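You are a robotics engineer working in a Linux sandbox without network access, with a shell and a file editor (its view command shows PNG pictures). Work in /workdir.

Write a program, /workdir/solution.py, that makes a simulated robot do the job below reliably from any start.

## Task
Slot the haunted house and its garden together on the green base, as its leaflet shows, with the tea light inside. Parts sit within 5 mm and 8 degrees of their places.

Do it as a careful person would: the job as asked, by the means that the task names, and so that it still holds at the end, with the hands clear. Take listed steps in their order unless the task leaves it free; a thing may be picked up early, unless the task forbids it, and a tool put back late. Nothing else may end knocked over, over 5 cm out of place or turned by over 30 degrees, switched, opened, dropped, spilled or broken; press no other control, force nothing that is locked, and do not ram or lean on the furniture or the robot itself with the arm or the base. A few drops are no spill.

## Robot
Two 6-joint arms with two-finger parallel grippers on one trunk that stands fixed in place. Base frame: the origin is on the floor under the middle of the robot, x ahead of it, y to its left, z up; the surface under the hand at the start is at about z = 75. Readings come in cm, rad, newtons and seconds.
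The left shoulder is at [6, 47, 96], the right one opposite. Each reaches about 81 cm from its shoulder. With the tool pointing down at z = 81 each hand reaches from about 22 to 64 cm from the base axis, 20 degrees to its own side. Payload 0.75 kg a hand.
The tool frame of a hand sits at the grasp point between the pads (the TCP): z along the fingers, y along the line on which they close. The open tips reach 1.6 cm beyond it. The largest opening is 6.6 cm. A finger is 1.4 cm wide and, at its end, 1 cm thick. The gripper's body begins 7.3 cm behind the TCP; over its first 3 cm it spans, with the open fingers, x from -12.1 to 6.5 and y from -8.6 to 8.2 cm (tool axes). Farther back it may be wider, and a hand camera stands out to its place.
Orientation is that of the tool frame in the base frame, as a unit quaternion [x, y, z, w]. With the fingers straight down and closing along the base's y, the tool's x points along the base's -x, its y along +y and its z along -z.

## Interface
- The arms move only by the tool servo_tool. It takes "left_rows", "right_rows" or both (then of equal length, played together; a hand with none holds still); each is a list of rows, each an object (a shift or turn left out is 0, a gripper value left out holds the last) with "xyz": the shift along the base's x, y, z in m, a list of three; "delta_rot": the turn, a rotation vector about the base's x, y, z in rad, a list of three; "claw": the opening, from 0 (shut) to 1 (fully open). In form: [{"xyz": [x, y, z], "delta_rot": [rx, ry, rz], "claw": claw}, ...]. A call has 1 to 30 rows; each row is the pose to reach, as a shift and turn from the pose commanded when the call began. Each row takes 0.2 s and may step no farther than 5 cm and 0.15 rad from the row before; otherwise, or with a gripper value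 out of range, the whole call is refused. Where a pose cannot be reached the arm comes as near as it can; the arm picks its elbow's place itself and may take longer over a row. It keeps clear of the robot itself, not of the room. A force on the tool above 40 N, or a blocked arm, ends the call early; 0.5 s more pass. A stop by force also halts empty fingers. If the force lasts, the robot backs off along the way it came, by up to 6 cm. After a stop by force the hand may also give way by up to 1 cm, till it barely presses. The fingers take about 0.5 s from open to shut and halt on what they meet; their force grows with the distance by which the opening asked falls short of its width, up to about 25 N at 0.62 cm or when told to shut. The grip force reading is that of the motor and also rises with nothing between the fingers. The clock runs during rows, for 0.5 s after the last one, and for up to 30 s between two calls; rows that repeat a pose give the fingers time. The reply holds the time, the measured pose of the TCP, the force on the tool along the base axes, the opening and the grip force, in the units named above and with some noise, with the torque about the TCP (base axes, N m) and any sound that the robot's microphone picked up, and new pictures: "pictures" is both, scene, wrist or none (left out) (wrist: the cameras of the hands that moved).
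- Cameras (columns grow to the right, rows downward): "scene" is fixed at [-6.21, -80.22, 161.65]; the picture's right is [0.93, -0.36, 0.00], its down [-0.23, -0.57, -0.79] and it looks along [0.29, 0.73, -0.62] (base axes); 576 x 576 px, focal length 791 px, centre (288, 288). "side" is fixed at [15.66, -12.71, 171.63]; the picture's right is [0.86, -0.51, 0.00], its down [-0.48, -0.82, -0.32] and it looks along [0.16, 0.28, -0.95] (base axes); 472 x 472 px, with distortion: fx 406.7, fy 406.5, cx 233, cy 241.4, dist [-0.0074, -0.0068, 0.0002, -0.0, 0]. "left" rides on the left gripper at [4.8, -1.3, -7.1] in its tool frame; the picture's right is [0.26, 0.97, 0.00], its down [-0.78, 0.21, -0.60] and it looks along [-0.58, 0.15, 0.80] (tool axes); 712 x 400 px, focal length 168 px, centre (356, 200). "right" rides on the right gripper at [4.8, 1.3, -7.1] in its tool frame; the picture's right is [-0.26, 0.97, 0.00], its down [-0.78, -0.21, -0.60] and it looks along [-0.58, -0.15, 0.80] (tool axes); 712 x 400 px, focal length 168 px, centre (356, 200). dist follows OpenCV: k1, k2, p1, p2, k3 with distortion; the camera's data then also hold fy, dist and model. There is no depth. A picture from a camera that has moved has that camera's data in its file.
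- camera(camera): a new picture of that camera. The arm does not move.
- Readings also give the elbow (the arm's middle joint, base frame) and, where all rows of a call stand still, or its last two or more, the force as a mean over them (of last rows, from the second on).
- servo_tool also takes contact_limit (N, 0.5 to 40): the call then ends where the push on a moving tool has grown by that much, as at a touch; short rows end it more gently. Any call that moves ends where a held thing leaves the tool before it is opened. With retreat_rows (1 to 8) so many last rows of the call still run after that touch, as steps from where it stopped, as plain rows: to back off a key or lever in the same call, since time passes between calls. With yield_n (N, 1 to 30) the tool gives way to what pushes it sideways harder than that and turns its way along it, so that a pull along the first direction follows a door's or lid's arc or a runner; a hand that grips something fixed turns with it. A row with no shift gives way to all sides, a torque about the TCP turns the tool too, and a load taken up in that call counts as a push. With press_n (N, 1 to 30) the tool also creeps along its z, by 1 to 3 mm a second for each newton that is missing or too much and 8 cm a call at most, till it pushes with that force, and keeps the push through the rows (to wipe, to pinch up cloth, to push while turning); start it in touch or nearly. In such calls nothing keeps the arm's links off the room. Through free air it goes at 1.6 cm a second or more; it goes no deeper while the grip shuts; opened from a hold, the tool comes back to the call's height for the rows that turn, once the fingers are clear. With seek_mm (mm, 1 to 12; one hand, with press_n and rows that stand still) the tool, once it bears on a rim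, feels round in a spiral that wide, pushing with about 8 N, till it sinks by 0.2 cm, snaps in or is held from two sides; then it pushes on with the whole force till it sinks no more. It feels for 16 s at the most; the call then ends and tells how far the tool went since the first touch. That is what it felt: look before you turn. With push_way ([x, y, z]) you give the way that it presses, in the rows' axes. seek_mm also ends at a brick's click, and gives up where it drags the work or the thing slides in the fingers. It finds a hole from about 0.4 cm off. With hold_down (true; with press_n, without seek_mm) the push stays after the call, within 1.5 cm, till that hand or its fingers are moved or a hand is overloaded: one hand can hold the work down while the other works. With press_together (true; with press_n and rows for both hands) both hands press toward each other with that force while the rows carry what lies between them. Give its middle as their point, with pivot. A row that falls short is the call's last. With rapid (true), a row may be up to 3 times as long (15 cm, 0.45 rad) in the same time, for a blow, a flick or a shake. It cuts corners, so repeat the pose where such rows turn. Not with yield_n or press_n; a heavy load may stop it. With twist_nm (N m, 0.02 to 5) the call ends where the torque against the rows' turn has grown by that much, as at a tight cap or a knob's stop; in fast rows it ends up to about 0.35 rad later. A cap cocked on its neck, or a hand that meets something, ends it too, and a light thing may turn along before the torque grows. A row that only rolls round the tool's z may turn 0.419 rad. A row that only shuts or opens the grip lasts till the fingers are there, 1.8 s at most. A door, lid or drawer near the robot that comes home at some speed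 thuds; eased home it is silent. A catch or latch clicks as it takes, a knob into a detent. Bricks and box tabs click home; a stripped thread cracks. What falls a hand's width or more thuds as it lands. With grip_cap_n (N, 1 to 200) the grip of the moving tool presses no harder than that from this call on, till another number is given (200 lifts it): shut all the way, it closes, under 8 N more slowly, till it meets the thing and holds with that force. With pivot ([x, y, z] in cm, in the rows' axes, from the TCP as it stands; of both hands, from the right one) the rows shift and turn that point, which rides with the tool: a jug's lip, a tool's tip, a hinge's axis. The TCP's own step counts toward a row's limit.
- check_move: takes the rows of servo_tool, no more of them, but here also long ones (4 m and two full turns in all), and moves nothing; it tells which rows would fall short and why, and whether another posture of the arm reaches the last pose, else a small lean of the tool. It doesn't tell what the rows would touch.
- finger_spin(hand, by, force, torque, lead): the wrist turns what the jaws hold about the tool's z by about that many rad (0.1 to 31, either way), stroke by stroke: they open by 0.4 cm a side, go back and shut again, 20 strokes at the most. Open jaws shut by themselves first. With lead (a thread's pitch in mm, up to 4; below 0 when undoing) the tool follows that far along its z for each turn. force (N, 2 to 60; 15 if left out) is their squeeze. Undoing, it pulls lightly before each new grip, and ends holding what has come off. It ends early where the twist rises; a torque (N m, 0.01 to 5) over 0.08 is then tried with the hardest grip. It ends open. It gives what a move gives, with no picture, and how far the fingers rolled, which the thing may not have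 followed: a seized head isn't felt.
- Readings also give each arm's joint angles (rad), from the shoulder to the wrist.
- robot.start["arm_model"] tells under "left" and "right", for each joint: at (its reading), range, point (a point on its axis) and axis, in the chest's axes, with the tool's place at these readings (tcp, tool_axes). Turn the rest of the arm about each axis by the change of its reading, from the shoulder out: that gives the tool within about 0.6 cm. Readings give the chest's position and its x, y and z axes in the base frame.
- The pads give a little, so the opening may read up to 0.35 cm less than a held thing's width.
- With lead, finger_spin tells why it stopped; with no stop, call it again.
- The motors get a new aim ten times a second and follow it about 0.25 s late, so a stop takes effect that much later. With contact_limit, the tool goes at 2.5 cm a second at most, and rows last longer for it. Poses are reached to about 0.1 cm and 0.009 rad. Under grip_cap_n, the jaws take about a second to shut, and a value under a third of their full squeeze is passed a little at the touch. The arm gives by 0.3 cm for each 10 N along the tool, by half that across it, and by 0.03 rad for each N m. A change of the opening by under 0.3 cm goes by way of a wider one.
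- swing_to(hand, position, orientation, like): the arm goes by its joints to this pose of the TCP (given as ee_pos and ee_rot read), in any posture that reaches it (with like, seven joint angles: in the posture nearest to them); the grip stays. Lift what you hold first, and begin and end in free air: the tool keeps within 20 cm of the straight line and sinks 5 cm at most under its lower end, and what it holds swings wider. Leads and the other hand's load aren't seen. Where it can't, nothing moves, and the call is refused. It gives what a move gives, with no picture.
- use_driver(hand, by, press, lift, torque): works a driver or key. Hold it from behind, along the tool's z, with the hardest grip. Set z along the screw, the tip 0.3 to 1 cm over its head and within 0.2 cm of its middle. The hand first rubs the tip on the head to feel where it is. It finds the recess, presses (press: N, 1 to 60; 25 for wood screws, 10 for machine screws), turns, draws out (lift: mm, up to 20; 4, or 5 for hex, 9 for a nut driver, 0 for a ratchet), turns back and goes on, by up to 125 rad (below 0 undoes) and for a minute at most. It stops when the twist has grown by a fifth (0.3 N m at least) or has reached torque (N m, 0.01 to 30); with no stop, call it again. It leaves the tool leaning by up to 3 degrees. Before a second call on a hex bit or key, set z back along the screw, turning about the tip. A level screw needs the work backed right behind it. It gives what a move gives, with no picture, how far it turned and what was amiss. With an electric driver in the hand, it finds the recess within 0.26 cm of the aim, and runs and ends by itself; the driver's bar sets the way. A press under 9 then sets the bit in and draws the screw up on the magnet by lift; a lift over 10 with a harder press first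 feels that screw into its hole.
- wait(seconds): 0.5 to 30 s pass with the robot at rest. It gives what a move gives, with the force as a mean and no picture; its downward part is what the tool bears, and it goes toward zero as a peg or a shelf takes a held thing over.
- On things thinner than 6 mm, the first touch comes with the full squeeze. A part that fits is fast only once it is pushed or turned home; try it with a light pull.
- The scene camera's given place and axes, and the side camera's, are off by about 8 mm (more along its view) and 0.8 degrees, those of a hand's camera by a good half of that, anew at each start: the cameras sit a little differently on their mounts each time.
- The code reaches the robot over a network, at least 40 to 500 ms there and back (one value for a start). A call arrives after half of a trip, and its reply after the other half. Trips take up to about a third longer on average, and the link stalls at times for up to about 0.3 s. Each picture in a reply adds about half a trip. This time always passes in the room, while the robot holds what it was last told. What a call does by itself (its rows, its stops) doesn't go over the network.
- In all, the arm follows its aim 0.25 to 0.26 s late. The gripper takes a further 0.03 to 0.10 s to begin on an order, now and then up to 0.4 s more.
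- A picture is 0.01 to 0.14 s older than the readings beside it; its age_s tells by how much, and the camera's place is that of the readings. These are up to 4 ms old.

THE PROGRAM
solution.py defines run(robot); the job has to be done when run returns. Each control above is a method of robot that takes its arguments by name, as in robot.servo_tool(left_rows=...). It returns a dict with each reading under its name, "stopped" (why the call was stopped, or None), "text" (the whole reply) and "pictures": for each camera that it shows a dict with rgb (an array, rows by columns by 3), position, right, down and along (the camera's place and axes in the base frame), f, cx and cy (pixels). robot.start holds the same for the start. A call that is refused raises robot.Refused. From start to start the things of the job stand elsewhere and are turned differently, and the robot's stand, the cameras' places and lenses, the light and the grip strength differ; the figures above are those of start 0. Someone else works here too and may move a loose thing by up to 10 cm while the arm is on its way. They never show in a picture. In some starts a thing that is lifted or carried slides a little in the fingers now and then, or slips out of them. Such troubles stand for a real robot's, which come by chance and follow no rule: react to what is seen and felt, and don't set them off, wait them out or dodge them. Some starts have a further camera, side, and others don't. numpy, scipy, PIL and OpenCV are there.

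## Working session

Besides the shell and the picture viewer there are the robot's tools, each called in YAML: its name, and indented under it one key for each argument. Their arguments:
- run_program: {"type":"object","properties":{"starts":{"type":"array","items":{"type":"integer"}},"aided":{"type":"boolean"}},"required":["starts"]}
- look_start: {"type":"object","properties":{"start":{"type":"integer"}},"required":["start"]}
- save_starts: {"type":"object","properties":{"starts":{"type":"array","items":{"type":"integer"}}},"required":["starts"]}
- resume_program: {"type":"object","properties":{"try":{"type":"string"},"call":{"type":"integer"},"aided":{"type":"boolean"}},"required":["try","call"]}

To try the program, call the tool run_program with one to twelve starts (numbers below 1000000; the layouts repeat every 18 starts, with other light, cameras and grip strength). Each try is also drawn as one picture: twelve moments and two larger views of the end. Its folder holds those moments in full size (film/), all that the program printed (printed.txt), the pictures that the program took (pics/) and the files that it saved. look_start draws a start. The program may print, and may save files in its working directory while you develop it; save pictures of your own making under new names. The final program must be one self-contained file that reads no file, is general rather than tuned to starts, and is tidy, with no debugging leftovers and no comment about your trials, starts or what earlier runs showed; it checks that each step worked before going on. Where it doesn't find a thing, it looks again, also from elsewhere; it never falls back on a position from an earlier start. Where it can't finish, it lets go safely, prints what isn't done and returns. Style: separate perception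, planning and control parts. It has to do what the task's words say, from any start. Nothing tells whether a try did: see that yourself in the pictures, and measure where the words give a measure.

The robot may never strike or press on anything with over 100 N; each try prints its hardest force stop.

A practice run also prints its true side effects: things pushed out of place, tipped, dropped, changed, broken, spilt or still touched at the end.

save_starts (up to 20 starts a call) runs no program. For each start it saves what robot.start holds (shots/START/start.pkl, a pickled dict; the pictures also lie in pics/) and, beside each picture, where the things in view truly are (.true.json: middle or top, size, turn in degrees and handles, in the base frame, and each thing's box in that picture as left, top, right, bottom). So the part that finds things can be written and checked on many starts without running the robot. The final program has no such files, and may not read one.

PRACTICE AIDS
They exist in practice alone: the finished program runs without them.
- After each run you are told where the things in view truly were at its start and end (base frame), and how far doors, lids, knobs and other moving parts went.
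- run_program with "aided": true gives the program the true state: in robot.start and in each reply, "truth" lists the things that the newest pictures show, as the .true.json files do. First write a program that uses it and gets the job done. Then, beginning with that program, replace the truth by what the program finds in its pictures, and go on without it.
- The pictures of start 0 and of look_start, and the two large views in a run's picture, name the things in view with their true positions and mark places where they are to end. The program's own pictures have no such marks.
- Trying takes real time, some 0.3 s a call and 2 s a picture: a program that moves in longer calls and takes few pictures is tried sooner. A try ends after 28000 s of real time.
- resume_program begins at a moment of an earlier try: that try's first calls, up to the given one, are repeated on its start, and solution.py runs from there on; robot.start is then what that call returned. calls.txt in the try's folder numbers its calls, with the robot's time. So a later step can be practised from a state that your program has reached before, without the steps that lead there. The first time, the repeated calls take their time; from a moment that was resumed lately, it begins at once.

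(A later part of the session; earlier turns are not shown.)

```bash
cd /workdir && sed -n 331,700p dev/src/m2*.py
```

```text
    table = table[(table[:, 2] > 1.5) & view.holds(view.project(table[:, :3]), 5)]
    point, step, (own_material, own_item) = table[:, :3], table[:, 3:6], table[:, 6:].T
    pixel = view.project(point)
    run = view.project(point + step / 2) - view.project(point - step / 2)
    normal = unit(np.c_[-run[:, 1], run[:, 0]])
    probes = pixel[:, None] + PROBES[:, None] * normal[:, None]
    item, material, rise, _ = (found.reshape(-1, len(PROBES))
                               for found in render(view, camera, items, probes.reshape(-1, 2)))
    material = np.where(material == PAPER, OPEN, material) if name != "leaflet" else material
    colour = shaded(material, rise)
    bias, contrast, blend = blurred_edges(colour, view.blur)
    good = ((item[:, INSIDE] == own_item) & (material[:, INSIDE] == own_material) & (contrast > 22) &
            (material[:, INSIDE] != material[:, INSIDE + 1]) & (material[:, 1:-1] != HIDDEN).all(1))
    pull = np.c_[normal * view.focal, -(normal * (pixel - view.middle)).sum(1)] / point[:, 2:]
    to_thing = inverse(world.frame(name, view)) @ camera
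    pull = pull @ to_thing[:3, :3].T
    rows = np.c_[pull, np.cross(apply(to_thing, point), pull)]
    weight = np.minimum(np.linalg.norm(run, axis=1) / 3, 2) * np.clip(contrast / 80, 0.3, 1)
    known = (blend * (material != OPEN)[:, None]).sum(2) > 0.7
    return Edges(*(column[good] for column in (
        pixel + bias[:, None] * normal, normal, rows, weight, blend @ colour, known)))


TONE_ERROR = np.array([0.36, 0.14, 0.165])


def edge_candidates(view, edges, reach, most=4):
    """The offsets along each normal at which the picture has an edge, and how well each fits."""
    offsets = np.arange(-2 * reach - 5, 2 * reach + 6) / 2
    line = edges.pixel[:, None] + offsets[:, None] * edges.normal[:, None]
    along = (edges.normal[:, ::-1] * [1, -1])[:, None]
    profile = sum(view.sample(line + shift * along) for shift in (-0.8, 0, 0.8)) / 3
    slope = 2 * np.linalg.norm(gaussian_filter1d(profile, 1.2, axis=1, order=1), axis=2)
    before, at, after = slope[:, 3:-5], slope[:, 4:-4], slope[:, 5:-3]
    tones = tone(gaussian_filter1d(profile, 0.8, axis=1), 30)
    misfit = np.stack([tones[:, 1:-7], tones[:, 7:-1]], 2) - tone(edges.colour, 30)[:, None]
    cost = (((misfit / TONE_ERROR) ** 2).sum(3) * edges.known[:, None]).sum(2) / 2
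    step_cost = (((misfit[:, :, 0] - misfit[:, :, 1]) / TONE_ERROR) ** 2).sum(2)
    cost += np.where(edges.known.all(1)[:, None], step_cost / 2, cost + 0.5)
    brightness = (profile[:, 4:-4].mean(2) + 40) / 140
    fit = np.exp(-cost / 2) * np.clip((at / brightness - 5) / 14, 0, 1) * ((at > before) & (at >= after))
    place = offsets[4:-4] + 0.25 * (before - after) / np.minimum(before - 2 * at + after, -1e-6)
    best = np.argsort(-fit, axis=1)[:, :most]
    return np.take_along_axis(place, best, 1), np.take_along_axis(fit, best, 1)


EDGE_NOISE = 0.55
CLUTTER = 0.06
CLEAR = 0.62
INDEPENDENT_EDGES = 45
MODEL_ERROR = np.diag(spread(0.012, 0.05) ** 2)


def fit_twist(edges, places, fits, prior, start, explore):
    """The twist that lays the edges on most of their candidates, by soft matching.

    `places` count from the twist zero. With `explore`, it sets out from many draws of the prior.
    Returns the twist, its information, how well each edge is matched and the log likelihood.
    """
    rows, weight = edges.rows, edges.weight * min(1.0, INDEPENDENT_EDGES / edges.weight.sum())
    squares = (rows[:, :, None] * rows[:, None]).reshape(len(rows), 36)
    stiffness = np.linalg.inv(prior)
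    twists, widths = start[None], [1.0, 0.7, EDGE_NOISE, EDGE_NOISE, EDGE_NOISE]
    if explore:
        draws = np.random.default_rng(0).standard_normal((explore, 6)) @ np.linalg.cholesky(prior).T
        twists, widths = np.r_[twists, draws], [3.0, 2.2, 1.5] + widths
    for width in widths:
        pull = fits * np.exp(-0.5 * ((places - (twists @ rows.T)[..., None]) / width) ** 2)
        total = pull.sum(2) + CLUTTER
        match = 1 - CLUTTER / total
        likelihood = np.log(total / CLUTTER) @ weight - 0.5 * ((twists @ stiffness) * twists).sum(1)
        if width < 2 and len(twists) > 12:
            best = np.argsort(-likelihood)[:max(12, len(twists) // 2)]
            twists, pull, total, match, likelihood = (
                array[best] for array in (twists, pull, total, match, likelihood))
        information = ((match * weight) @ squares).reshape(-1, 6, 6) / width ** 2
        demand = ((pull * places).sum(2) / total * weight) @ rows / width ** 2
        twists = np.linalg.solve(information + stiffness, demand[..., None])[..., 0]
    best = likelihood.argmax()
    return twists[best], information[best], match[best], likelihood[best]


@dataclass
class Sighting:
    """How many edges of a thing a view should show, and which share of them it does."""

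    amount: float = 0.0
    share: float = 0.0

    def __bool__(self):
        return bool(self.amount >= 6 and self.share >= 0.42 + 1.2 / self.amount)

    @property
    def clear(self):
        return bool(self) and self.share > CLEAR


def pooled(sightings):
    amount = sum(sighting.amount for sighting in sightings)
    return Sighting(amount, sum(sighting.amount * sighting.share for sighting in sightings) / (amount + 1e-9))


def track(world, view, name):
    """Fits a thing's edges to a view; where they fit, the world learns from it."""
    rows = world.relative_rows(name, eye(view.side), view)
    prior = rows @ world.cov @ rows.T + 1e-12 * np.eye(6)
    gain = world.cov @ rows.T @ np.linalg.inv(prior)
    twist, trial, sighting = np.zeros(6), world, Sighting()
    for attempt in range(5):
        edges = visible_edges(trial, view, name)
        if edges.weight.sum() < 4:
            return Sighting(edges.weight.sum())
        doubt = np.percentile(np.sqrt(((edges.rows @ prior) * edges.rows).sum(1)), 80)
        reach = int(np.clip(2.5 * doubt / (1 + attempt) + 2, 3, 22))
        places, fits = edge_candidates(view, edges, reach)
        explore = int(min(25 * doubt, 120)) if doubt > 0.8 and attempt < 2 else 0
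        fitted, information, match, _ = fit_twist(
            edges, places + (edges.rows @ twist)[:, None], fits, prior, twist, explore)
        shift, twist = np.abs(edges.rows @ (fitted - twist)).mean(), fitted
        sighting = Sighting(edges.weight.sum(), match @ edges.weight / edges.weight.sum())
        if shift < 0.45:
            break
        trial = world.copy()
        trial.nudge(gain @ twist)
    if sighting:
        world.absorb(rows, twist, information @ np.linalg.inv(np.eye(6) + MODEL_ERROR @ information))
    return sighting


def track_best(world, views, name, trials, enough):
    """Fits a thing in each (handicap, world) of `trials` till it fits well enough, and adopts the best."""
    best = (0.0, world, [Sighting()])
    for handicap, trial in trials:
        sightings = [track(trial, view, name) for view in views]
        if any(sightings):
            best = max(best, (pooled(sightings).share - handicap, trial, sightings), key=lambda entry: entry[0])
            if pooled(sightings).share > enough:
                break
    world.adopt(best[1])
    return best[2]


def track_base(world, views):
    """Fits the base, which is loose and may have been pushed a little."""
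    pushed = world.copy()
    pushed.loosen("base", spread((0.5, 0.5, 0.01), (0.02, 0.02, 1.5)))
    return track_best(world, views, "base", ((0.0, world.copy()), (0.08, pushed)), 0.72)


def pinch_frame(world, name):
    """The tool's axes at the finger tips, in the frame of a held part."""
    return inverse(world.local[name]) @ pose(*TIP)


def measure_grip(world, views, name):
    """Finds how a part sits in the fingers, where it may have slid or turned. Returns whether it was seen."""
    pinch, trials = pinch_frame(world, name), []
    across = 2.0 if SHAPES[name].round else 0.3
    for turn, slack in ((0, 1), (0, 3), (-20, 3), (20, 3), (-40, 3), (40, 3)):
        trial = world.copy()
        trial.local[name] = world.local[name] @ pinch @ pose(pitch=turn) @ inverse(pinch)
        trial.loosen(name, slack * spread((0.2, 0.01, 0.2), (across, 3, across)), pinch)
        trials.append((0.04 * (slack - 1), trial))
    return any(track_best(world, views, name, trials, CLEAR))


BOARDS = ("base", "wall rack", "garden rack")
BENCH = np.array([(17.0, -40.0), (72.0, 52.0)])
COLOUR_SPREAD = np.array([0.34, 0.11, 0.12])


def ground(world, spots):
    """The height of the table, or of the board on it, at these places."""
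    spots = np.c_[np.atleast_2d(spots)[:, :2], np.zeros(len(np.atleast_2d(spots)))]
    height = np.full(len(spots), TABLE_Z)
    for name in BOARDS:
        if name in world.local:
            local = apply(inverse(world.frame(name)), spots)[:, :2]
            height[(np.abs(local) < SHAPES[name].corners.max(0)[:2]).all(1)] = TABLE_Z + BOARD
    return height


class Evidence:
    """How much better than by chance, or by the known things, a material explains each pixel."""

    def __init__(self, world, view):
        self.view, self.maps = view, {}
        self.camera = world.frame(eye(view.side), view)
        self.tones = tone(cv2.GaussianBlur(view.rgb, (0, 0), 0.7))
        cells = np.clip((self.tones - [2.4, -1.6, -1.6]) / COLOUR_SPREAD, 0, 31.9).astype(int)
        counts = np.bincount((cells @ [1024, 32, 1]).ravel(), minlength=32 ** 3).reshape(32, 32, 32)
        density = gaussian_filter(counts / counts.sum(), 0.8)[tuple(np.moveaxis(cells, -1, 0))]
        pixels = np.stack(np.meshgrid(*(np.arange(0, size, 2) + 0.5 for size in view.size)), -1)
        _, material, rise, depth = (
            found.reshape(pixels.shape[:2]).repeat(2, 0).repeat(2, 1)
            for found in render(view, self.camera, world.scene(view), pixels.reshape(-1, 2), 1))
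        self.depth = cv2.erode(depth.astype(np.float32), np.ones((3, 3)))
        expected, explained = tone(shaded(material, rise)), 0
        for shift in ((0, 0), (3, 0), (-3, 0), (0, 3), (0, -3)):
            known = np.roll(material != OPEN, shift, (0, 1))
            explained = np.maximum(explained, known * self._density(np.roll(expected, shift, (0, 1))))
        self.chance = density + explained + 2e-4 + 0.01 * (material == PAPER)

    def _density(self, expected):
        return np.exp(-0.5 * (((self.tones - expected) / COLOUR_SPREAD) ** 2).sum(-1)) / 15.7

    def map(self, material, rise):
        if (material, rise) not in self.maps:
            density = self._density(tone(shaded(material, np.array(rise))))
            self.maps[material, rise] = np.log(0.2 + np.minimum(0.8 * density / self.chance, 12))
        return self.maps[material, rise]

    def weigh(self, skin, rest, shifts, floor=-np.inf):
        """The evidence for a surface in this pose at each of these shifts, and its visible area."""
        points, normals = apply(rest, skin[:, :3]), skin[:, 3:6] @ rest[:3, :3].T
        result = np.zeros((2, len(shifts)))
        looks = np.where(normals[:, 2] > -0.8, 3 * skin[:, 6] + np.round(2 * np.maximum(normals[:, 2], 0)), -1)
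        for look in np.unique(looks[looks >= 0]).astype(int):
            chosen = looks == look
            rays = (points[chosen] + (shifts - self.camera[:3, 3])[:, None]).astype(np.float32)
            seen = rays @ self.camera[:3, :3].astype(np.float32)
            pixels = self.view.project(seen)
            column, row = np.moveaxis(np.clip(pixels + 0.5, 0, self.view.size - 1).astype(int), -1, 0)
            weight = np.maximum(-(unit(rays) * normals[chosen]).sum(2), 0) * skin[chosen, 7]
            weight *= self.view.holds(pixels) & (seen[..., 2] > 2) & (seen[..., 2] < self.depth[row, column] + 0.8)
            evidence = np.maximum(self.map(look // 3, look % 3 / 2)[row, column], floor)
            result += (weight * evidence).sum(1), weight.sum(1)
        return result


def contents(world, name):
    """The parts that stand in a board, or that come in it, with their places."""
    if name in world.local:
        return {part: world.local[part] for part in world.things() if world.parent[part] == name}
    return {plate: place for plate, (rack, place) in RACKED.items() if rack == name}


def full_skin(name, riders):
    """The surface of a thing together with that of its contents."""
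    skins = [SHAPES[name].skin]
    for part, place in riders.items():
        skin = SHAPES[part].skin[::4]
        skins.append(np.c_[apply(place, skin[:, :3]), skin[:, 3:6] @ place[:3, :3].T, skin[:, 6], 12 * skin[:, 7]])
    return np.concatenate(skins)


def thinned(skin, count):
    return skin[np.random.default_rng(0).permutation(len(skin))[:count]]


def likely_poses(world, evidences, name, skin, bounds, most=5):
    """The poses on the bench, within these bounds, in which a thing best explains the colours."""
    shape, found = SHAPES[name], []
    pitch = np.clip(shape.radius / 12, 0.3, 1.0)
    spots = np.stack(np.meshgrid(*(np.arange(low, high, pitch) for low, high in bounds.T)), -1).reshape(-1, 2)
    spots = np.c_[spots, np.full(len(spots), TABLE_Z) if name in BOARDS else ground(world, spots)]
    rough = sum(evidence.weigh(thinned(skin, 50), resting(shape, shape.rests[0], yaw), spots[::2], 0)[0]
                for evidence in evidences for yaw in ((0,) if shape.round else (0, 90)))
    near = np.zeros(len(spots), bool)
    for _ in range(4):
        distance = np.linalg.norm(spots - spots[::2][rough.argmax()], axis=1)
        near |= distance < 0.25 * shape.radius + 1.5 * pitch
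        rough[distance[::2] < 0.5 * shape.radius + 1] = -1
    skin = thinned(skin, 220)
    for tip in shape.rests:
        for yaw in np.arange(0, 360 if tip or not shape.round else 1, 20 if shape.round else 8):
            rest = resting(shape, tip, yaw)
            total, area = sum(evidence.weigh(skin, rest, spots[near]) for evidence in evidences)
            found += [(total[k], area[k], moved(rest, spots[near][k])) for k in np.argsort(-total)[:8]]
    kept = []
    for total, area, frame in sorted(found, key=lambda entry: -entry[0]):
        if len(kept) < most and total > 0.1 * area > 0 and all(
                mismatch(shape, frame, other) > 0.4 * shape.radius for other in kept):
            kept.append(frame)
    return kept


def mismatch(shape, first, second):
    """How far two poses of a shape are apart at most, apart from its symmetry."""
    points = shape.corners * [0, 0, 1] if shape.round else shape.corners
    return min(np.linalg.norm(apply(first @ pose(yaw=yaw), points) - apply(second, points), axis=1).max()
               for yaw in ((0,) if shape.kind == "fixture" else (0, 180)))


def lay(world, name, frame, shift=0.3, turn=5.0):
    """Enters a thing as lying at about this pose."""
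    shape = SHAPES[name]
    centre = pose(*apply(frame, shape.centre))
    wobble = {"pumpkin": 4.0, "plate": 4.0}.get(shape.kind, 0.08)
    doubt = spread((shift, shift, 0.02 + 0.03 * wobble), (wobble, wobble, turn))
    world.put(name, None, frame, doubt, inverse(frame) @ centre)


def overlaps(world, name):
    """Whether a thing lies where another of its kind does."""
    return any(np.linalg.norm(world.centre(thing) - world.centre(name)) < 2
               for thing in world.things() if thing != name and SHAPES[thing] is SHAPES[name])


def find(world, views, name, around=None, guesses=()):
    """Searches views for a thing and enters it if it is there.

    It is sought lying on the bench, near `around` or anywhere, and at each (parent, pose) of `guesses`.
    """
    shape, riders, blank = SHAPES[name], contents(world, name), world.copy()
    for thing in (name, *riders):
        blank.forget(thing)
    bounds = BENCH if around is None else np.clip(around[:2] + [[-13], [13]], *BENCH)
    skin, evidences, best = full_skin(name, riders), [Evidence(blank, view) for view in views], (0.0, None)
    lying = [(None, frame) for frame in likely_poses(blank, evidences, name, skin, bounds)]
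    for parent, local in [*guesses, *lying]:
        trial = blank.copy()
        if parent is None:
            lay(trial, name, local, np.clip(shape.radius / 16, 0.3, 1.0), 12 if shape.round else 4)
        else:
            trial.put(name, parent, local, spread(0.25, 3))
        for part, place in riders.items():
            trial.put(part, name, place, IN_SLOT)
        sightings = [track(trial, view, name) for view in views]
        amount = pooled(sightings).amount
        matched = sum(sighting.amount * sighting.share for sighting in sightings if sighting)
        for evidence in evidences:
            evidence.camera = trial.frame(eye(evidence.view.side), evidence.view)
        total, area = sum(evidence.weigh(skin, trial.frame(name), np.zeros((1, 3)))[:, 0] for evidence in evidences)
        if matched > max(0.45 * amount, 4 * shape.radius) and total > 0.3 * area and not overlaps(trial, name):
            best = max(best, (total * matched / amount, trial), key=lambda entry: entry[0])
    if best[1] is not None:
        world.adopt(best[1])
    return best[1] is not None
```

```bash
cd /workdir && cat dev/src/m3*.py
```

```text
# ==================================================================================================
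# Planning
# ==================================================================================================

FREE = 2.5
ROOMY, TIGHT = np.array([1.0, 1.0, 1.5]), np.array([0.35, 0.3, 0.5])
STEEPEST = 52.0
UNSTEADY = ("roof", "bat")
TABLE = box(-50, 150, -150, 150, TABLE_Z - 10, TABLE_Z, HIDDEN)
UNSEEN = (box(0, 150, -150, 150, TABLE_Z, TABLE_Z + 13, HIDDEN), box(58, 150, -150, 150, TABLE_Z, 101, HIDDEN))
NEIGHBOURS = box(-20, 30, -60, -17, -BOARD, 3.0, HIDDEN)
GRIP_AXES = pose(yaw=90, roll=180)
HAND_DOWN = pose(yaw=180, roll=180)


def outline_points(solids, pitch):
    points = np.concatenate([np.r_[solid.corners, solid.edge_point] for solid in solids])
    return points[np.unique(np.round(points / pitch), axis=0, return_index=True)[1]]


FINGER_POINTS = {sign: np.r_[FINGERS[sign][0].corners, outline_points(FINGERS[sign], 1.0)] for sign in (-1, 1)}
PALM_POINTS = {side: outline_points([*PALM, CAMERA_HOUSING[side]], 1.5) for side in SIDES}
FOREARM_POINTS = outline_points([FOREARM], 3.0)


def other(side):
    return SIDES[1 - SIDES.index(side)]


def reachable(chain, tool):
    """The joints for a tool pose, if they stay off their limits and off a straight elbow or wrist."""
    joints = chain.solve(tool)
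    if joints is None or joints[4] < 0.3 or stretch(chain, tool) > 0.98:
        return None
    return joints if (np.abs(joints - chain.limits.mean(1)) < np.ptp(chain.limits, axis=1) / 2 - 0.14).all() else None


def stretch(chain, tool):
    """The share of the arm's length that a tool pose takes."""
    length = np.linalg.norm(chain.elbow - chain.shoulder) + np.linalg.norm(chain.wrist - chain.elbow)
    return np.linalg.norm(apply(tool @ inverse(chain.tool), chain.wrist) - chain.shoulder) / length


def from_blocks(blocks, points):
    """The least distance of points from convex blocks, each (frame's inverse, solid, margin)."""
    return min(solid.distance(apply(frame, points)).min() - margin for frame, solid, margin in blocks)


class Obstacles:
    """What one arm has to keep clear of: the ground, the robot's body and the things."""

    def __init__(self, world, side, without=None, with_other_arm=True):
        self.side, self.chain, self.error = side, world.chains[side], world.error(side)
        self.ground = [(np.eye(4), TABLE, 0.0)]
        self.ground += [(inverse(world.frame(name)), SHAPES[name].solids[0], 0.0)
                        for name in BOARDS if name in world.local]
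        self.body = [(np.eye(4), STAND, 0.0)]
        self.body += [(pose(*-chain.shoulder), solid, 0.0) for chain in world.chains.values() for solid in ARM_FOOT]
        self.blocks = [(np.eye(4), solid, 0.0) for solid in UNSEEN]
        if "leaflet" in world.local:
            self.blocks = [(inverse(world.frame("leaflet")), SHAPES["leaflet"].solids[0], 0.0),
                           (inverse(world.frame("garden rack")), NEIGHBOURS, 0.0)]
        clouds = [np.zeros((1, 4))]
        for name in world.things():
            if SHAPES[name].kind != "fixture" and name != without and world.parent[name] != side:
                points = apply(world.frame(name), SHAPES[name].points)
                unsteady = name in UNSTEADY and world.parent[name] == "base" and name != SUPPORT.get(without)
                clouds.append(np.c_[points, np.full(len(points), 0.4 * unsteady)])
        self.points, self.margins = np.split(np.concatenate(clouds), [3], axis=1)
        self.tree = cKDTree(self.points)
        if with_other_arm:
            self.add_arm(world, other(side))

    def add_arm(self, world, side):
        tool = world.frame(side)
        self.blocks += [(inverse(tool @ local), solid, 0.5) for solid, local in hand_solids(side, world.gaps[side])]
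        self.blocks.append((inverse(world.chains[side].forearm(world.true_joints(side))), FOREARM, 1.5))

    def part_clearance(self, name, frame):
        points = apply(frame, SHAPES[name].points[::2])
        return min(from_blocks(self.ground + self.body + self.blocks, points),
                   self.tree.query(points, distance_upper_bound=6)[0].min())

    def from_hand(self, tool, gap, points, margins=0.0):
        """The least distance of points from the hand."""
        points = apply(inverse(tool), points)
        near = (np.abs(points - [-3, 0, -10]) < [14, 13, 16]).all(1)
        points, margins = points[near], np.broadcast_to(margins, near.shape)[near]
        return min((solid.distance(points - local[:3, 3]) - margins).min(initial=np.inf)
                   for solid, local in hand_solids(self.side, gap))

    def clearances(self, joints, gap):
        """The least distances of hand and forearm from the ground, the body and the things.

        The robot guards its body by its readings, so the hand has to be clear of it by these as well.
        """
        tool = self.chain.forward(joints)
        hand = np.concatenate([PALM_POINTS[self.side]] +
                              [FINGER_POINTS[sign] + [0, sign * gap / 2, 0] for sign in (-1, 1)])
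        arm = np.r_[apply(tool, hand), apply(self.chain.forearm(joints), FOREARM_POINTS)]
        body = from_blocks(self.body, arm)
        if body < FREE + 2:
            body = min(body, from_blocks(self.body, apply(self.chain.forward(joints - self.error), hand)))
        things = min(from_blocks(self.blocks, arm), self.from_hand(tool, gap, self.points, self.margins[:, 0]))
        return np.array([from_blocks(self.ground, arm), body, things])

    def clearance(self, joints, gap):
        return self.clearances(joints, gap).min()


class Traveller:
    """Finds ways through free air for one arm and what it holds."""

    def __init__(self, world, side, gap=None, with_other_arm=True):
        self.chain, self.start = world.chains[side], world.true_joints(side)
        self.gap = max(world.gaps[side], gap or 0)
        self.obstacles = Obstacles(world, side, with_other_arm=with_other_arm)
        self.load = world.held(side)
        self.grip = world.local.get(self.load)

    def clearance(self, joints):
        least = self.obstacles.clearance(joints, self.gap)
        if self.load:
            least = min(least, self.obstacles.part_clearance(self.load, self.chain.forward(joints) @ self.grip))
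        return least

    def raised(self, tool, height, slant=0.0):
        """The joints for a pose this much higher, drawn towards the shoulder where the reach is short."""
        inward = unit((self.chain.shoulder - tool[:3, 3]) * [1, 1, 0])
        for draw in (0, 0.05, 0.12, 0.25, 0.5, 1.0):
            lifted = moved(tool, height * (UP + slant + draw * inward))
            if stretch(self.chain, lifted) < 0.986:
                return self.chain.solve(lifted)
        return None

    def slant(self, tool):
        """The sideways shift for each cm of height with which hand and load rise most freely from a pose."""
        def crowding(slant):
            rises = [self.raised(tool, height, slant) for height in (1, 2, 3, 4.5, 6, 8)]
            return sum(9 if joints is None else max(1.8 - self.clearance(joints), 0) ** 2 for joints in rises)

        backwards = tool[:3, 2] / tool[2, 2] - UP
        return min((0 * backwards, backwards / 2, backwards), key=crowding)

    def free_above(self, tool, least=0.0, slant=0.0):
        """The joints for the lowest pose above a tool pose that lies in free air, or else the freest."""
        best = (-np.inf, None)
        for height in np.arange(least, least + 17, 1.0):
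            joints = self.raised(tool, height, slant)
            if joints is not None:
                best = max(best, (min(self.clearance(joints), FREE), joints), key=lambda entry: entry[0])
                if best[0] >= FREE:
                    break
        return best[1]

    def _is_clear(self, stations, needed):
        for start, end in zip(stations, stations[1:]):
            count = int(np.abs((end - start) * [60, 60, 45, 25, 25, 12]).max() / 1.5) + 2
            shares = np.random.default_rng(0).permutation(np.linspace(0, 1, count))
            if any(self.clearance(start + share * (end - start)) < needed for share in shares):
                return False
        return True

    def route(self, goal):
        """Stations in joint space that lead to the goal, by way of higher poses or a detour if need be."""
        needed = min(FREE - 0.5, self.clearance(self.start) - 0.3, self.clearance(goal) - 0.3)
        draws = np.random.default_rng(0).standard_normal((16, 6)) * [0.3, 0.2, 0.3, 0.3, 0.3, 0.3]
        high = [0.5, 0, 0, 0.5, 0.5, 0.5] * (self.start + goal) + [0, -0.3, 1.7, 0, 0, 0]
        detours = [[parking(self.chain)], *([high + draw] for draw in draws if high[4] + draw[4] > 0.3)]
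        for between, height in itertools.product([[], *detours], (0, 92, 97, 102, 108, 114)):
            tops = [self.raised(tool, height - tool[2, 3]) if height > (tool := self.chain.forward(end))[2, 3]
                    else end for end in (self.start, goal)]
            if all(top is not None for top in tops):
                stations = [self.start, tops[0], *between, tops[1], goal]
                if self._is_clear(stations, needed):
                    return stations[1:]
        return None


def parking(chain):
    """The joints at which an arm is out of the other's way."""
    return chain.solve(moved(HAND_DOWN, chain.shoulder + [24, -np.sign(chain.shoulder[1]) * 8, 10]))


@dataclass
class Place:
    """A pose for a part, given in a parent, and the height above it at which the part is first guided."""

    parent: str
    local: np.ndarray
    entry: float = 0.0
    final: bool = False

    def frame(self, world):
        return world.frame(self.parent) @ self.local


def final_place(name):
    parent = SUPPORT.get(name, "base")
    return Place(parent, inverse(STEPS.get(parent, np.eye(4))) @ STEPS[name], ENTRY.get(name, TAB_DEPTH), True)


def opening(name, releasing=False):
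    """The gap with which the fingers come to a part, or leave it."""
    shape = SHAPES[name]
    return min(MAX_GAP, shape.width + ((2.4, 1.1) if shape.round else (1.6, 0.8))[releasing])


def grips(name):
    """The ways to hold a part, as the tool's pose in the part's frame and a cost."""
    shape = SHAPES[name]
    reach = pose(*((0.5 if shape.round else 0.0) * UP - TIP))
    limit, askew = (162, (0, -22, 22, -44, 44)) if shape.kind == "pumpkin" else (45, (0,))
    return [(pose(0, y, z, pitch=twist, roll=tilt) @ GRIP_AXES @ reach, 0.7 * rank + abs(twist) / 4)
            for rank, (y, z) in enumerate(shape.pinches) for twist in askew
            for tilt in range(-limit, limit + 1, 18 if twist else 9)]


def spins(name):
    """The turns about its own z that leave a part as it is."""
    return [pose(yaw=yaw) for yaw in range(0, 360, 15 if SHAPES[name].round else 180)]


def levelled(name, frame):
    """The pose of a round part, spun so that its y is level."""
    rise = frame[2, :2]
    if SHAPES[name].round and np.linalg.norm(rise) > 0.2:
        return frame @ pose(yaw=np.degrees(np.arctan2(rise[1], rise[0])))
    return frame


class Handling:
    """Rates the ways in which the arms can take a part from a pose or leave it there."""

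    def __init__(self, world, name, frame, taking):
        self.name, self.frame, self.chains = name, levelled(name, frame), world.chains
        self.gap = opening(name, not taking)
        self.obstacles = {side: Obstacles(world, side, name, with_other_arm=False) for side in SIDES}
        self.own = apply(self.frame, SHAPES[name].points)
        self.spun, self.reached, self.rated = self.frame @ np.array(spins(name)), {}, {}

    def postures(self, side, grip):
        """The spins at which an arm reaches a grip, each with a cost that leaves out the obstacles."""
        chain, key = self.chains[side], (side, grip.tobytes())
        if key not in self.reached:
            tools, found = self.spun @ grip, []
            leans = np.degrees(np.arccos(np.clip(-tools[:, 2, 2], -1, 1)))
            for index in np.flatnonzero((leans < STEEPEST) & (np.abs(tools[:, 2, 1]) < 0.4)):
                tool = tools[index]
                if (joints := reachable(chain, tool)) is not None:
                    strains = [leans[index] / 25, tool[2, 1] / 0.12, joints[5] / 3.5,
                               max(stretch(chain, tool) - 0.94, 0) / 0.03, max(0.7 - joints[4], 0) / 0.3]
                    found.append((np.square(strains).sum(), joints, self.spun[index]))
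            self.reached[key] = sorted(found, key=lambda entry: entry[0])
        return self.reached[key]

    def best(self, side, grip):
        """The least cost of a grip, and the part's pose with the spin that gives it."""
        key, best = (side, grip.tobytes()), (np.inf, None)
        if key not in self.rated:
            for cost, joints, frame in self.postures(side, grip):
                if cost < best[0]:
                    cost += self._crowding(side, joints, frame @ grip, best[0] - cost)
                    best = min(best, (cost, frame), key=lambda entry: entry[0])
            self.rated[key] = best
        return self.rated[key]

    def _crowding(self, side, joints, tool, bound):
        """The cost of the tightest spots on the way straight up from a tool pose."""
        obstacles, least, cost = self.obstacles[side], np.full(3, np.inf), 0.0
        for height in (0, 1.5, 3.5, 6, 9):
            raised = moved(tool, height * UP)
            joints = self.chains[side].solve(raised) if height else joints
            if joints is None:
                return cost if height > 6 else np.inf
            least = np.minimum(least, obstacles.clearances(joints, self.gap))
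            if least.min() < -0.1 or obstacles.from_hand(raised, self.gap, self.own) < 0.03:
                return np.inf
            cost = ([2, 8, 5] * np.maximum(ROOMY - least, 0) ** 2 + 30 * np.maximum(TIGHT - least, 0)).sum()
            if cost > bound:
                break
        return cost


def best_leg(source, target, choices, limit=np.inf):
    """The cheapest of the (side, grip, cost) choices that suits both ends, as (cost, side, grip).

    Where none is cheaper than the limit, that is returned, with no side and no grip.
    """
    ends, bounds, best = [end for end in (source, target) if end], [], (limit, None, None)
    for side, grip, cost in choices:
        if cost < limit and all(end.postures(side, grip) for end in ends):
            bounds.append((cost + sum(end.postures(side, grip)[0][0] for end in ends), side, grip, cost))
    for bound, side, grip, cost in sorted(bounds, key=lambda entry: entry[0]):
        if bound < best[0]:
            for end in ends:
                cost += end.best(side, grip)[0] if cost < best[0] else 0
            best = min(best, (cost, side, grip), key=lambda entry: entry[0])
    return best


def spare_slots(world, name):
    """Free slots or holes of the base in which a part can stand for a while."""
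    shape = SHAPES[name]
    half, lowest = shape.foot
    places = {"plate": [Place("base", pose(x, y, -TAB_DEPTH - lowest), TAB_DEPTH)
                        for x, y, length in sorted(SLOTS["base"], key=lambda slot: -slot[2]) if length >= half],
              "pumpkin": [Place("base", pose(x, y), PEG) for x, y in HOLES["base"]]}.get(shape.kind, [])
    obstacles = Obstacles(world, SIDES[0], name, with_other_arm=False)
    return [place for place in places
            if obstacles.tree.query(apply(place.frame(world), shape.points))[0].min() > 0.8]


def spare_ground(world, name, boards=BOARDS, most=5):
    """Free, even spots on the boards where a part can lie for a while."""
    shape, found = SHAPES[name], []
    obstacles = Obstacles(world, SIDES[0], name, with_other_arm=False)
    support = 2.0 if shape.round else shape.radius - 1.5
    for board in boards:
        half_x, half_y = SHAPES[board].corners.max(0)[:2] - support - 0.5
        pits = [(x, y + along) for x, y, half in SLOTS[board] for along in np.linspace(-half, half, 7)]
        pits += [*HOLES[board], *([(3, 0), *arc(3, 0, 2)] if board == "base" else [])]
        for spot in itertools.product(np.arange(-half_x, half_x, 1.0), np.arange(-half_y, half_y, 1.0)):
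            centre = apply(world.frame(board), [*spot, 1.5])
            room = obstacles.tree.query(centre)[0] - shape.radius
            if room > 2.4 and (not shape.round or np.linalg.norm(np.subtract(pits, spot), axis=1).min() > 1.9):
                far = max(np.linalg.norm(centre - world.chains[side].shoulder) for side in SIDES)
                found.append((far - 2 * min(room, 5), board, spot, centre))
    kept = []
    for _, board, spot, centre in sorted(found, key=lambda entry: entry[0]):
        if len(kept) < most and all(np.linalg.norm(centre - entry[2]) > 6 for entry in kept):
            kept.append((board, spot, centre))
    rests = list(itertools.product(shape.rests[1:], range(0, 360, 90))) if shape.kind == "pumpkin" else [(0, 0)]
    return [Place(board, pose(*spot) @ resting(shape, *rest)) for board, spot, _ in kept for rest in rests]


@dataclass
class Transfer:
    """One arm takes a part from `source` with a grip and leaves it at a place."""

    cost: float
    side: str
    grip: np.ndarray
    source: np.ndarray
    place: Place


RELAY_COST = 7.0
STRANDED = 40.0


def built_up(world, name):
    """A copy of the world in which the steps before that of a part are done."""
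    later = world.copy()
    for part in itertools.takewhile(lambda part: part != name, STEPS):
        later.put(part, "base", STEPS[part], SEATED)
    return later


def plan_transfer(world, name, failed=(), later=None):
    """The next move of a part: to its final place or, where no grip serves both ends, to a spare one.

    Grips like the `failed` (side, grip) cost more. Given a `later` world, the part is set aside on a rack.
    """
    def surcharge(side, grip):
        return 3 * sum(side == hand and np.abs(to_twist(inverse(grip) @ tried) / spread(1, 12)).max() < 1
                       for hand, tried in failed)

    def stops():
        if not later:
            yield from ((place, RELAY_COST) for place in spare_slots(world, name))
        if SHAPES[name].kind != "plate":
            yield from ((place, RELAY_COST + 4) for place in spare_ground(world, name, BOARDS[bool(later):]))

    holder = world.parent[name] if world.parent[name] in SIDES else None
    any_grip = [(side, grip, cost + surcharge(side, grip)) for side in SIDES for grip, cost in grips(name)]
    from_above = [(side, grip, cost + angle_between(grip[:3, 2], -UP) / 3) for side, grip, cost in any_grip]
    first = [(holder, inverse(world.local[name]), 0)] if holder else any_grip
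    source = None if holder else Handling(world, name, world.frame(name), True)
    final = final_place(name)
    goal = Handling(later or world, name, final.frame(later or world), False)
    best = (np.inf,) * 5 if later else (*best_leg(source, goal, first), goal, final)
    for place, detour in stops():
        if best[0] < detour + 4:
            break
        stop = Handling(world, name, place.frame(world), True)
        cost, side, grip = best_leg(source, stop, first, best[0] - detour - 2)
        if side and (holder or mismatch(SHAPES[name], stop.frame, source.frame) > 1):
            onward = Handling(later, name, place.frame(world), True) if later else stop
            rest, last, _ = best_leg(onward, goal, any_grip, best[0] - detour - cost)
            cost += detour + (rest if last else min(rest, STRANDED + best_leg(onward, None, from_above)[0]))
            best = min(best, (cost, side, grip, stop, place), key=lambda option: option[0])
    cost, side, grip, target, place = best
    if not np.isfinite(cost):
        return None
    local = inverse(world.frame(place.parent)) @ target.best(side, grip)[1]
    return Transfer(cost, side, grip, source and source.best(side, grip)[1], replace(place, local=local))


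def hemmed_in(world, name):
    """Whether a part had better be set aside before the others go up round it."""
    later = built_up(world, name)
    left = plan_transfer(later, name)
    if left and left.cost < 25:
        return False
    aside = plan_transfer(world, name, later=later)
    return bool(aside) and (not left or aside.cost + 5 < left.cost)


def sight_line(side):
    """A frame at a hand's camera whose z points at the part of the picture that the fingers leave free."""
    return pose(*CAMERA_MOUNT[side][:3, 3], pitch=-12)


def viewpoints(world, side, target, obstacles, elevations=(25, 42, 60), distances=(17, 22, 29)):
    """For each direction, the nearest reachable and free pose from which a camera looks at a point."""
    for elevation, azimuth in itertools.product(elevations, range(0, 360, 30)):
        for distance, spin in itertools.product(distances, (180, 0, 90, -90)):
            sight = pose(*target, yaw=azimuth, pitch=-90 - elevation) @ pose(z=-distance, yaw=spin)
            tool = sight @ inverse(sight_line(side))
            joints = reachable(world.chains[side], tool)
            if (joints is not None and abs(joints[3]) < 1.4 and stretch(world.chains[side], tool) < 0.96 and
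                    obstacles.clearance(joints, MAX_GAP) > FREE + 0.7):
                yield joints
                break


def blur_left(world, side, joints, name):
    """How uncertain a part's corners would still be after a look from these joints."""
    twin = world.supposing(side, joints)
    twin.gaps[side] = MAX_GAP
    edges = visible_edges(twin, View(twin, side), name)
    weight = edges.weight * np.where(edges.known.all(1), 1, 0.5)
    weight *= min(1.0, INDEPENDENT_EDGES / (weight.sum() + 1e-9))
    shape = SHAPES[name]
    carry = adjoint(pose(*shape.centre))
    prior = carry @ np.diag(spread((0.3 if shape.round else 0.1, 0.3, 0.3), 4) ** 2) @ carry.T
    after = np.linalg.inv(np.linalg.inv(prior) + (edges.rows.T * weight) @ edges.rows / EDGE_NOISE ** 2)
    corners = shape.corners * [0, 0, 1] if shape.round else shape.corners
    pull = np.concatenate([np.broadcast_to(np.eye(3), (len(corners), 3, 3)), -skew(corners)], axis=2)
    return np.sqrt(np.einsum("nij,jk,nik->", pull, after, pull) / len(corners))


def best_viewpoints(world, side, name, obstacles):
    """Joints from which an arm can look at a part, the most telling first."""
    target, now = world.centre(name), world.true_joints(side)
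    found = list(viewpoints(world, side, target, obstacles))
    if world.gaps[side] > MAX_GAP - 0.5 and obstacles.clearance(now, MAX_GAP) > FREE:
        found.append(now)
    return sorted(found, key=lambda joints: blur_left(world, side, joints, name) + 0.008 * np.abs(joints - now).max())


def search_viewpoint(world, side, spot, taken, distances=(15, 19, 26)):
    """Joints from which an arm looks closely down at a spot, away from the camera places already taken."""
    chain, now = world.chains[side], world.true_joints(side)

    def cost(joints):
        camera = apply(chain.forward(joints), CAMERA_MOUNT[side][:3, 3])
        apart = min([np.linalg.norm(camera - place) for place in taken] + [14])
        return np.abs(joints - now).max() - apart / 3 + np.linalg.norm(camera - spot) / 3

    obstacles = Obstacles(world, side, with_other_arm=False)
    return min(viewpoints(world, side, spot, obstacles, (45, 60, 75), distances), key=cost, default=None)
```

```bash
cd /workdir && cat dev/src/m4*.py
```

```text
# ==================================================================================================
# Control
# ==================================================================================================

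DEAD_BAND = np.array([4.6, 13.0, 6.2, 2.6, 2.3, 5.3]) / 1000
SCATTER = np.array([2.2, 2.5, 3.0, 2.2, 2.6, 3.2]) / 1000
ENCODER_STEP = 0.00153
ROW_SHIFT, ROW_TURN, ROWS_PER_CALL = 3.5, 0.125, 21


class Setback(Exception):
    """A step did not work out, and the part has to be looked at afresh."""


class Arms:
    """Moves the arms through joint angles, and takes up the play of each joint as it reverses.

    `aim` holds the readings at which an arm would rest if nothing touched it, and `play` how far each
    joint's command stands off that.
    """

    def __init__(self, robot, world):
        self.robot, self.world, self.reply = robot, world, robot.start
        self.aim = dict(world.joints)
        self.play = {side: np.zeros(6) for side in SIDES}

    def _call(self, **arguments):
        try:
            self.reply = self.robot.servo_tool(**arguments)
        except self.robot.Refused as refusal:
            raise Setback(f"a move was refused ({refusal})") from refusal
        self.world.read(self.reply)
        return self.reply

    def pictures(self, sides):
        """Views of the hands' cameras, with the arms at rest."""
        reply = self._call(pictures="wrist", **{side + "_rows": [{"xyz": [0, 0, 0]}] for side in sides})
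        self.world.age()
        return [View(self.world, side, reply["pictures"][side]) for side in sides]

    def grip(self, side, gap):
        self._call(**{side + "_rows": [{"xyz": [0, 0, 0], "claw": gap / MAX_GAP}] * 2})

    def _send(self, side, commands, gap=None, **options):
        """Plays commanded joints, from the present ones on. Returns whether nothing stopped the arm."""
        chain, tools = self.world.chains[side], []
        for last, command in zip(commands, commands[1:]):
            step = to_twist(inverse(chain.forward(last)) @ chain.forward(command))
            count = int(max(np.linalg.norm(step[:3]) / 4.2, np.linalg.norm(step[3:]) / 0.14)) + 1
            tools += [chain.forward(joints) for joints in np.linspace(last, command, count + 1)[1:]]
        origin = chain.forward(commands[0])
        for first in range(0, len(tools), ROWS_PER_CALL):
            batch = tools[first:first + ROWS_PER_CALL]
            rows = [{"xyz": list((tool - origin)[:3, 3] / 100),
                     "delta_rot": list(to_twist(tool @ inverse(origin))[3:])} for tool in batch]
            if gap is not None:
                rows[0]["claw"] = gap / MAX_GAP
            if self._call(**{side + "_rows": rows}, **options)["stopped"]:
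                return False
            origin = batch[-1]
        return True

    def follow(self, side, path, gap=None, pressing=False, **options):
        """Takes an arm through true joints, one for each row. Returns whether nothing stopped it.

        When pressing, the arm is taken to stand off its aim by contact rather than by friction.
        """
        before, play = self.world.joints[side], self.play[side]
        aim = self.aim[side] if pressing else before
        commands = [aim + play]
        for joints in path - self.world.error(side):
            moving = np.abs(joints - aim) > 0.45 * ENCODER_STEP
            play = np.where(moving, np.sign(joints - aim) * DEAD_BAND, play)
            aim = np.where(moving, joints, aim)
            commands.append(aim + play)
        done = self._send(side, commands, gap, **options)
        after = self.world.joints[side]
        if not pressing:
            stuck = np.abs(after - before) < 1.5 * ENCODER_STEP
            play = np.where(stuck, np.clip(commands[-1] - after, -DEAD_BAND, DEAD_BAND), play)
        self.aim[side] = aim if pressing and done else after
        self.play[side] = play if done else np.zeros(6)
        return done

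    def relax(self, side):
        """Takes the push off an arm, so that nothing springs when the fingers open."""
        self._send(side, [self.aim[side] + self.play[side], self.world.joints[side]])
        self.aim[side], self.play[side] = self.world.joints[side], np.zeros(6)

    def travel(self, side, stations, gap=None):
        """Goes through stations in joint space at an even pace, and ends gently."""
        chain, last, path = self.world.chains[side], self.world.true_joints(side), []
        for station in stations:
            tools = [chain.forward(joints) for joints in np.linspace(last, station, 25)]
            steps = np.array([to_twist(inverse(first) @ second) for first, second in zip(tools, tools[1:])])
            rows = 24 * (np.linalg.norm(steps.reshape(-1, 2, 3), axis=2) / [ROW_SHIFT, ROW_TURN]).max()
            if rows > 0.02:
                path += list(np.linspace(last, station, int(rows) + 2)[1:])
            last = station
        path = path or [last]
        if len(path) > 2:
            path.insert(-1, 0.3 * path[-2] + 0.7 * path[-1])
        return self.follow(side, path, gap) and np.linalg.norm(self.miss(side, chain.forward(last))[:3]) < 3

    def line(self, side, tool, pace=1.0, pressing=False, **options):
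        """Moves the tool straight to a pose, by `pace` cm a row."""
        chain = self.world.chains[side]
        start = chain.forward(self.aim[side] + self.world.error(side)) if pressing else self.world.frame(side)
        step = to_twist(inverse(start) @ tool)
        count = int(max(np.linalg.norm(step[:3]) / pace, np.linalg.norm(step[3:]) / 0.06)) + 1
        path = [chain.solve(start @ from_twist(step * share)) for share in np.linspace(0, 1, count + 1)[1:]]
        return all(joints is not None for joints in path) and self.follow(side, path, None, pressing, **options)

    def miss(self, side, tool, about=np.eye(4)):
        """The twist that is left to a tool pose, in a frame that rides with the tool."""
        return to_twist(inverse(self.world.frame(side) @ about) @ tool @ about)

    def dip(self, side, depth, **options):
        """Lowers the tool by the shoulder alone, so that no other joint adds its scatter."""
        return self.follow(side, [self.world.chains[side].swung(self.world.true_joints(side), -depth)], **options)

    def _correction(self, side, miss, effect):
        """The turns that best remove a miss, given that each joint that moves adds some scatter."""
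        options = []
        for chosen in itertools.product((0, 1), repeat=6):
            used = effect * chosen
            turns = np.linalg.solve(used.T @ used + np.eye(6) / 0.15 ** 2, used.T @ miss)
            scatter = SCATTER * np.where(turns * self.play[side] < 0, 1.4, 1)
            options.append((((used @ turns - miss) ** 2).sum() + ((used * scatter) ** 2).sum(), turns))
        return min(options, key=lambda option: option[0])[1]

    def settle(self, side, tool, about, tolerance, tries=4, dipping=False):
        """Corrects by the joint readings. Returns the miss that is left, in units of the tolerance.

        Before dipping, a miss along the arc of the shoulder counts by its height alone.
        """
        world = self.world
        for attempt in range(tries + 1):
            miss, scale = self.miss(side, tool, about), np.diag(1 / tolerance)
            effect = adjoint(inverse(world.frame(side) @ about)) @ world.chains[side].twists(world.true_joints(side))
            if dipping:
                scale[:, 2] -= (np.arange(6) != 2) * effect[:, 1] / effect[2, 1] / tolerance
            left = np.abs(scale @ miss).max()
            if left < 1 or attempt == tries:
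                return left
            if np.linalg.norm(miss[:3]) > 0.8 or np.linalg.norm(miss[3:]) > 0.1:
                self.line(side, tool, 0.7)
            else:
                turns = self._correction(side, scale @ miss, scale @ effect)
                if not turns.any():
                    return left
                self.follow(side, [world.true_joints(side) + turns])
```

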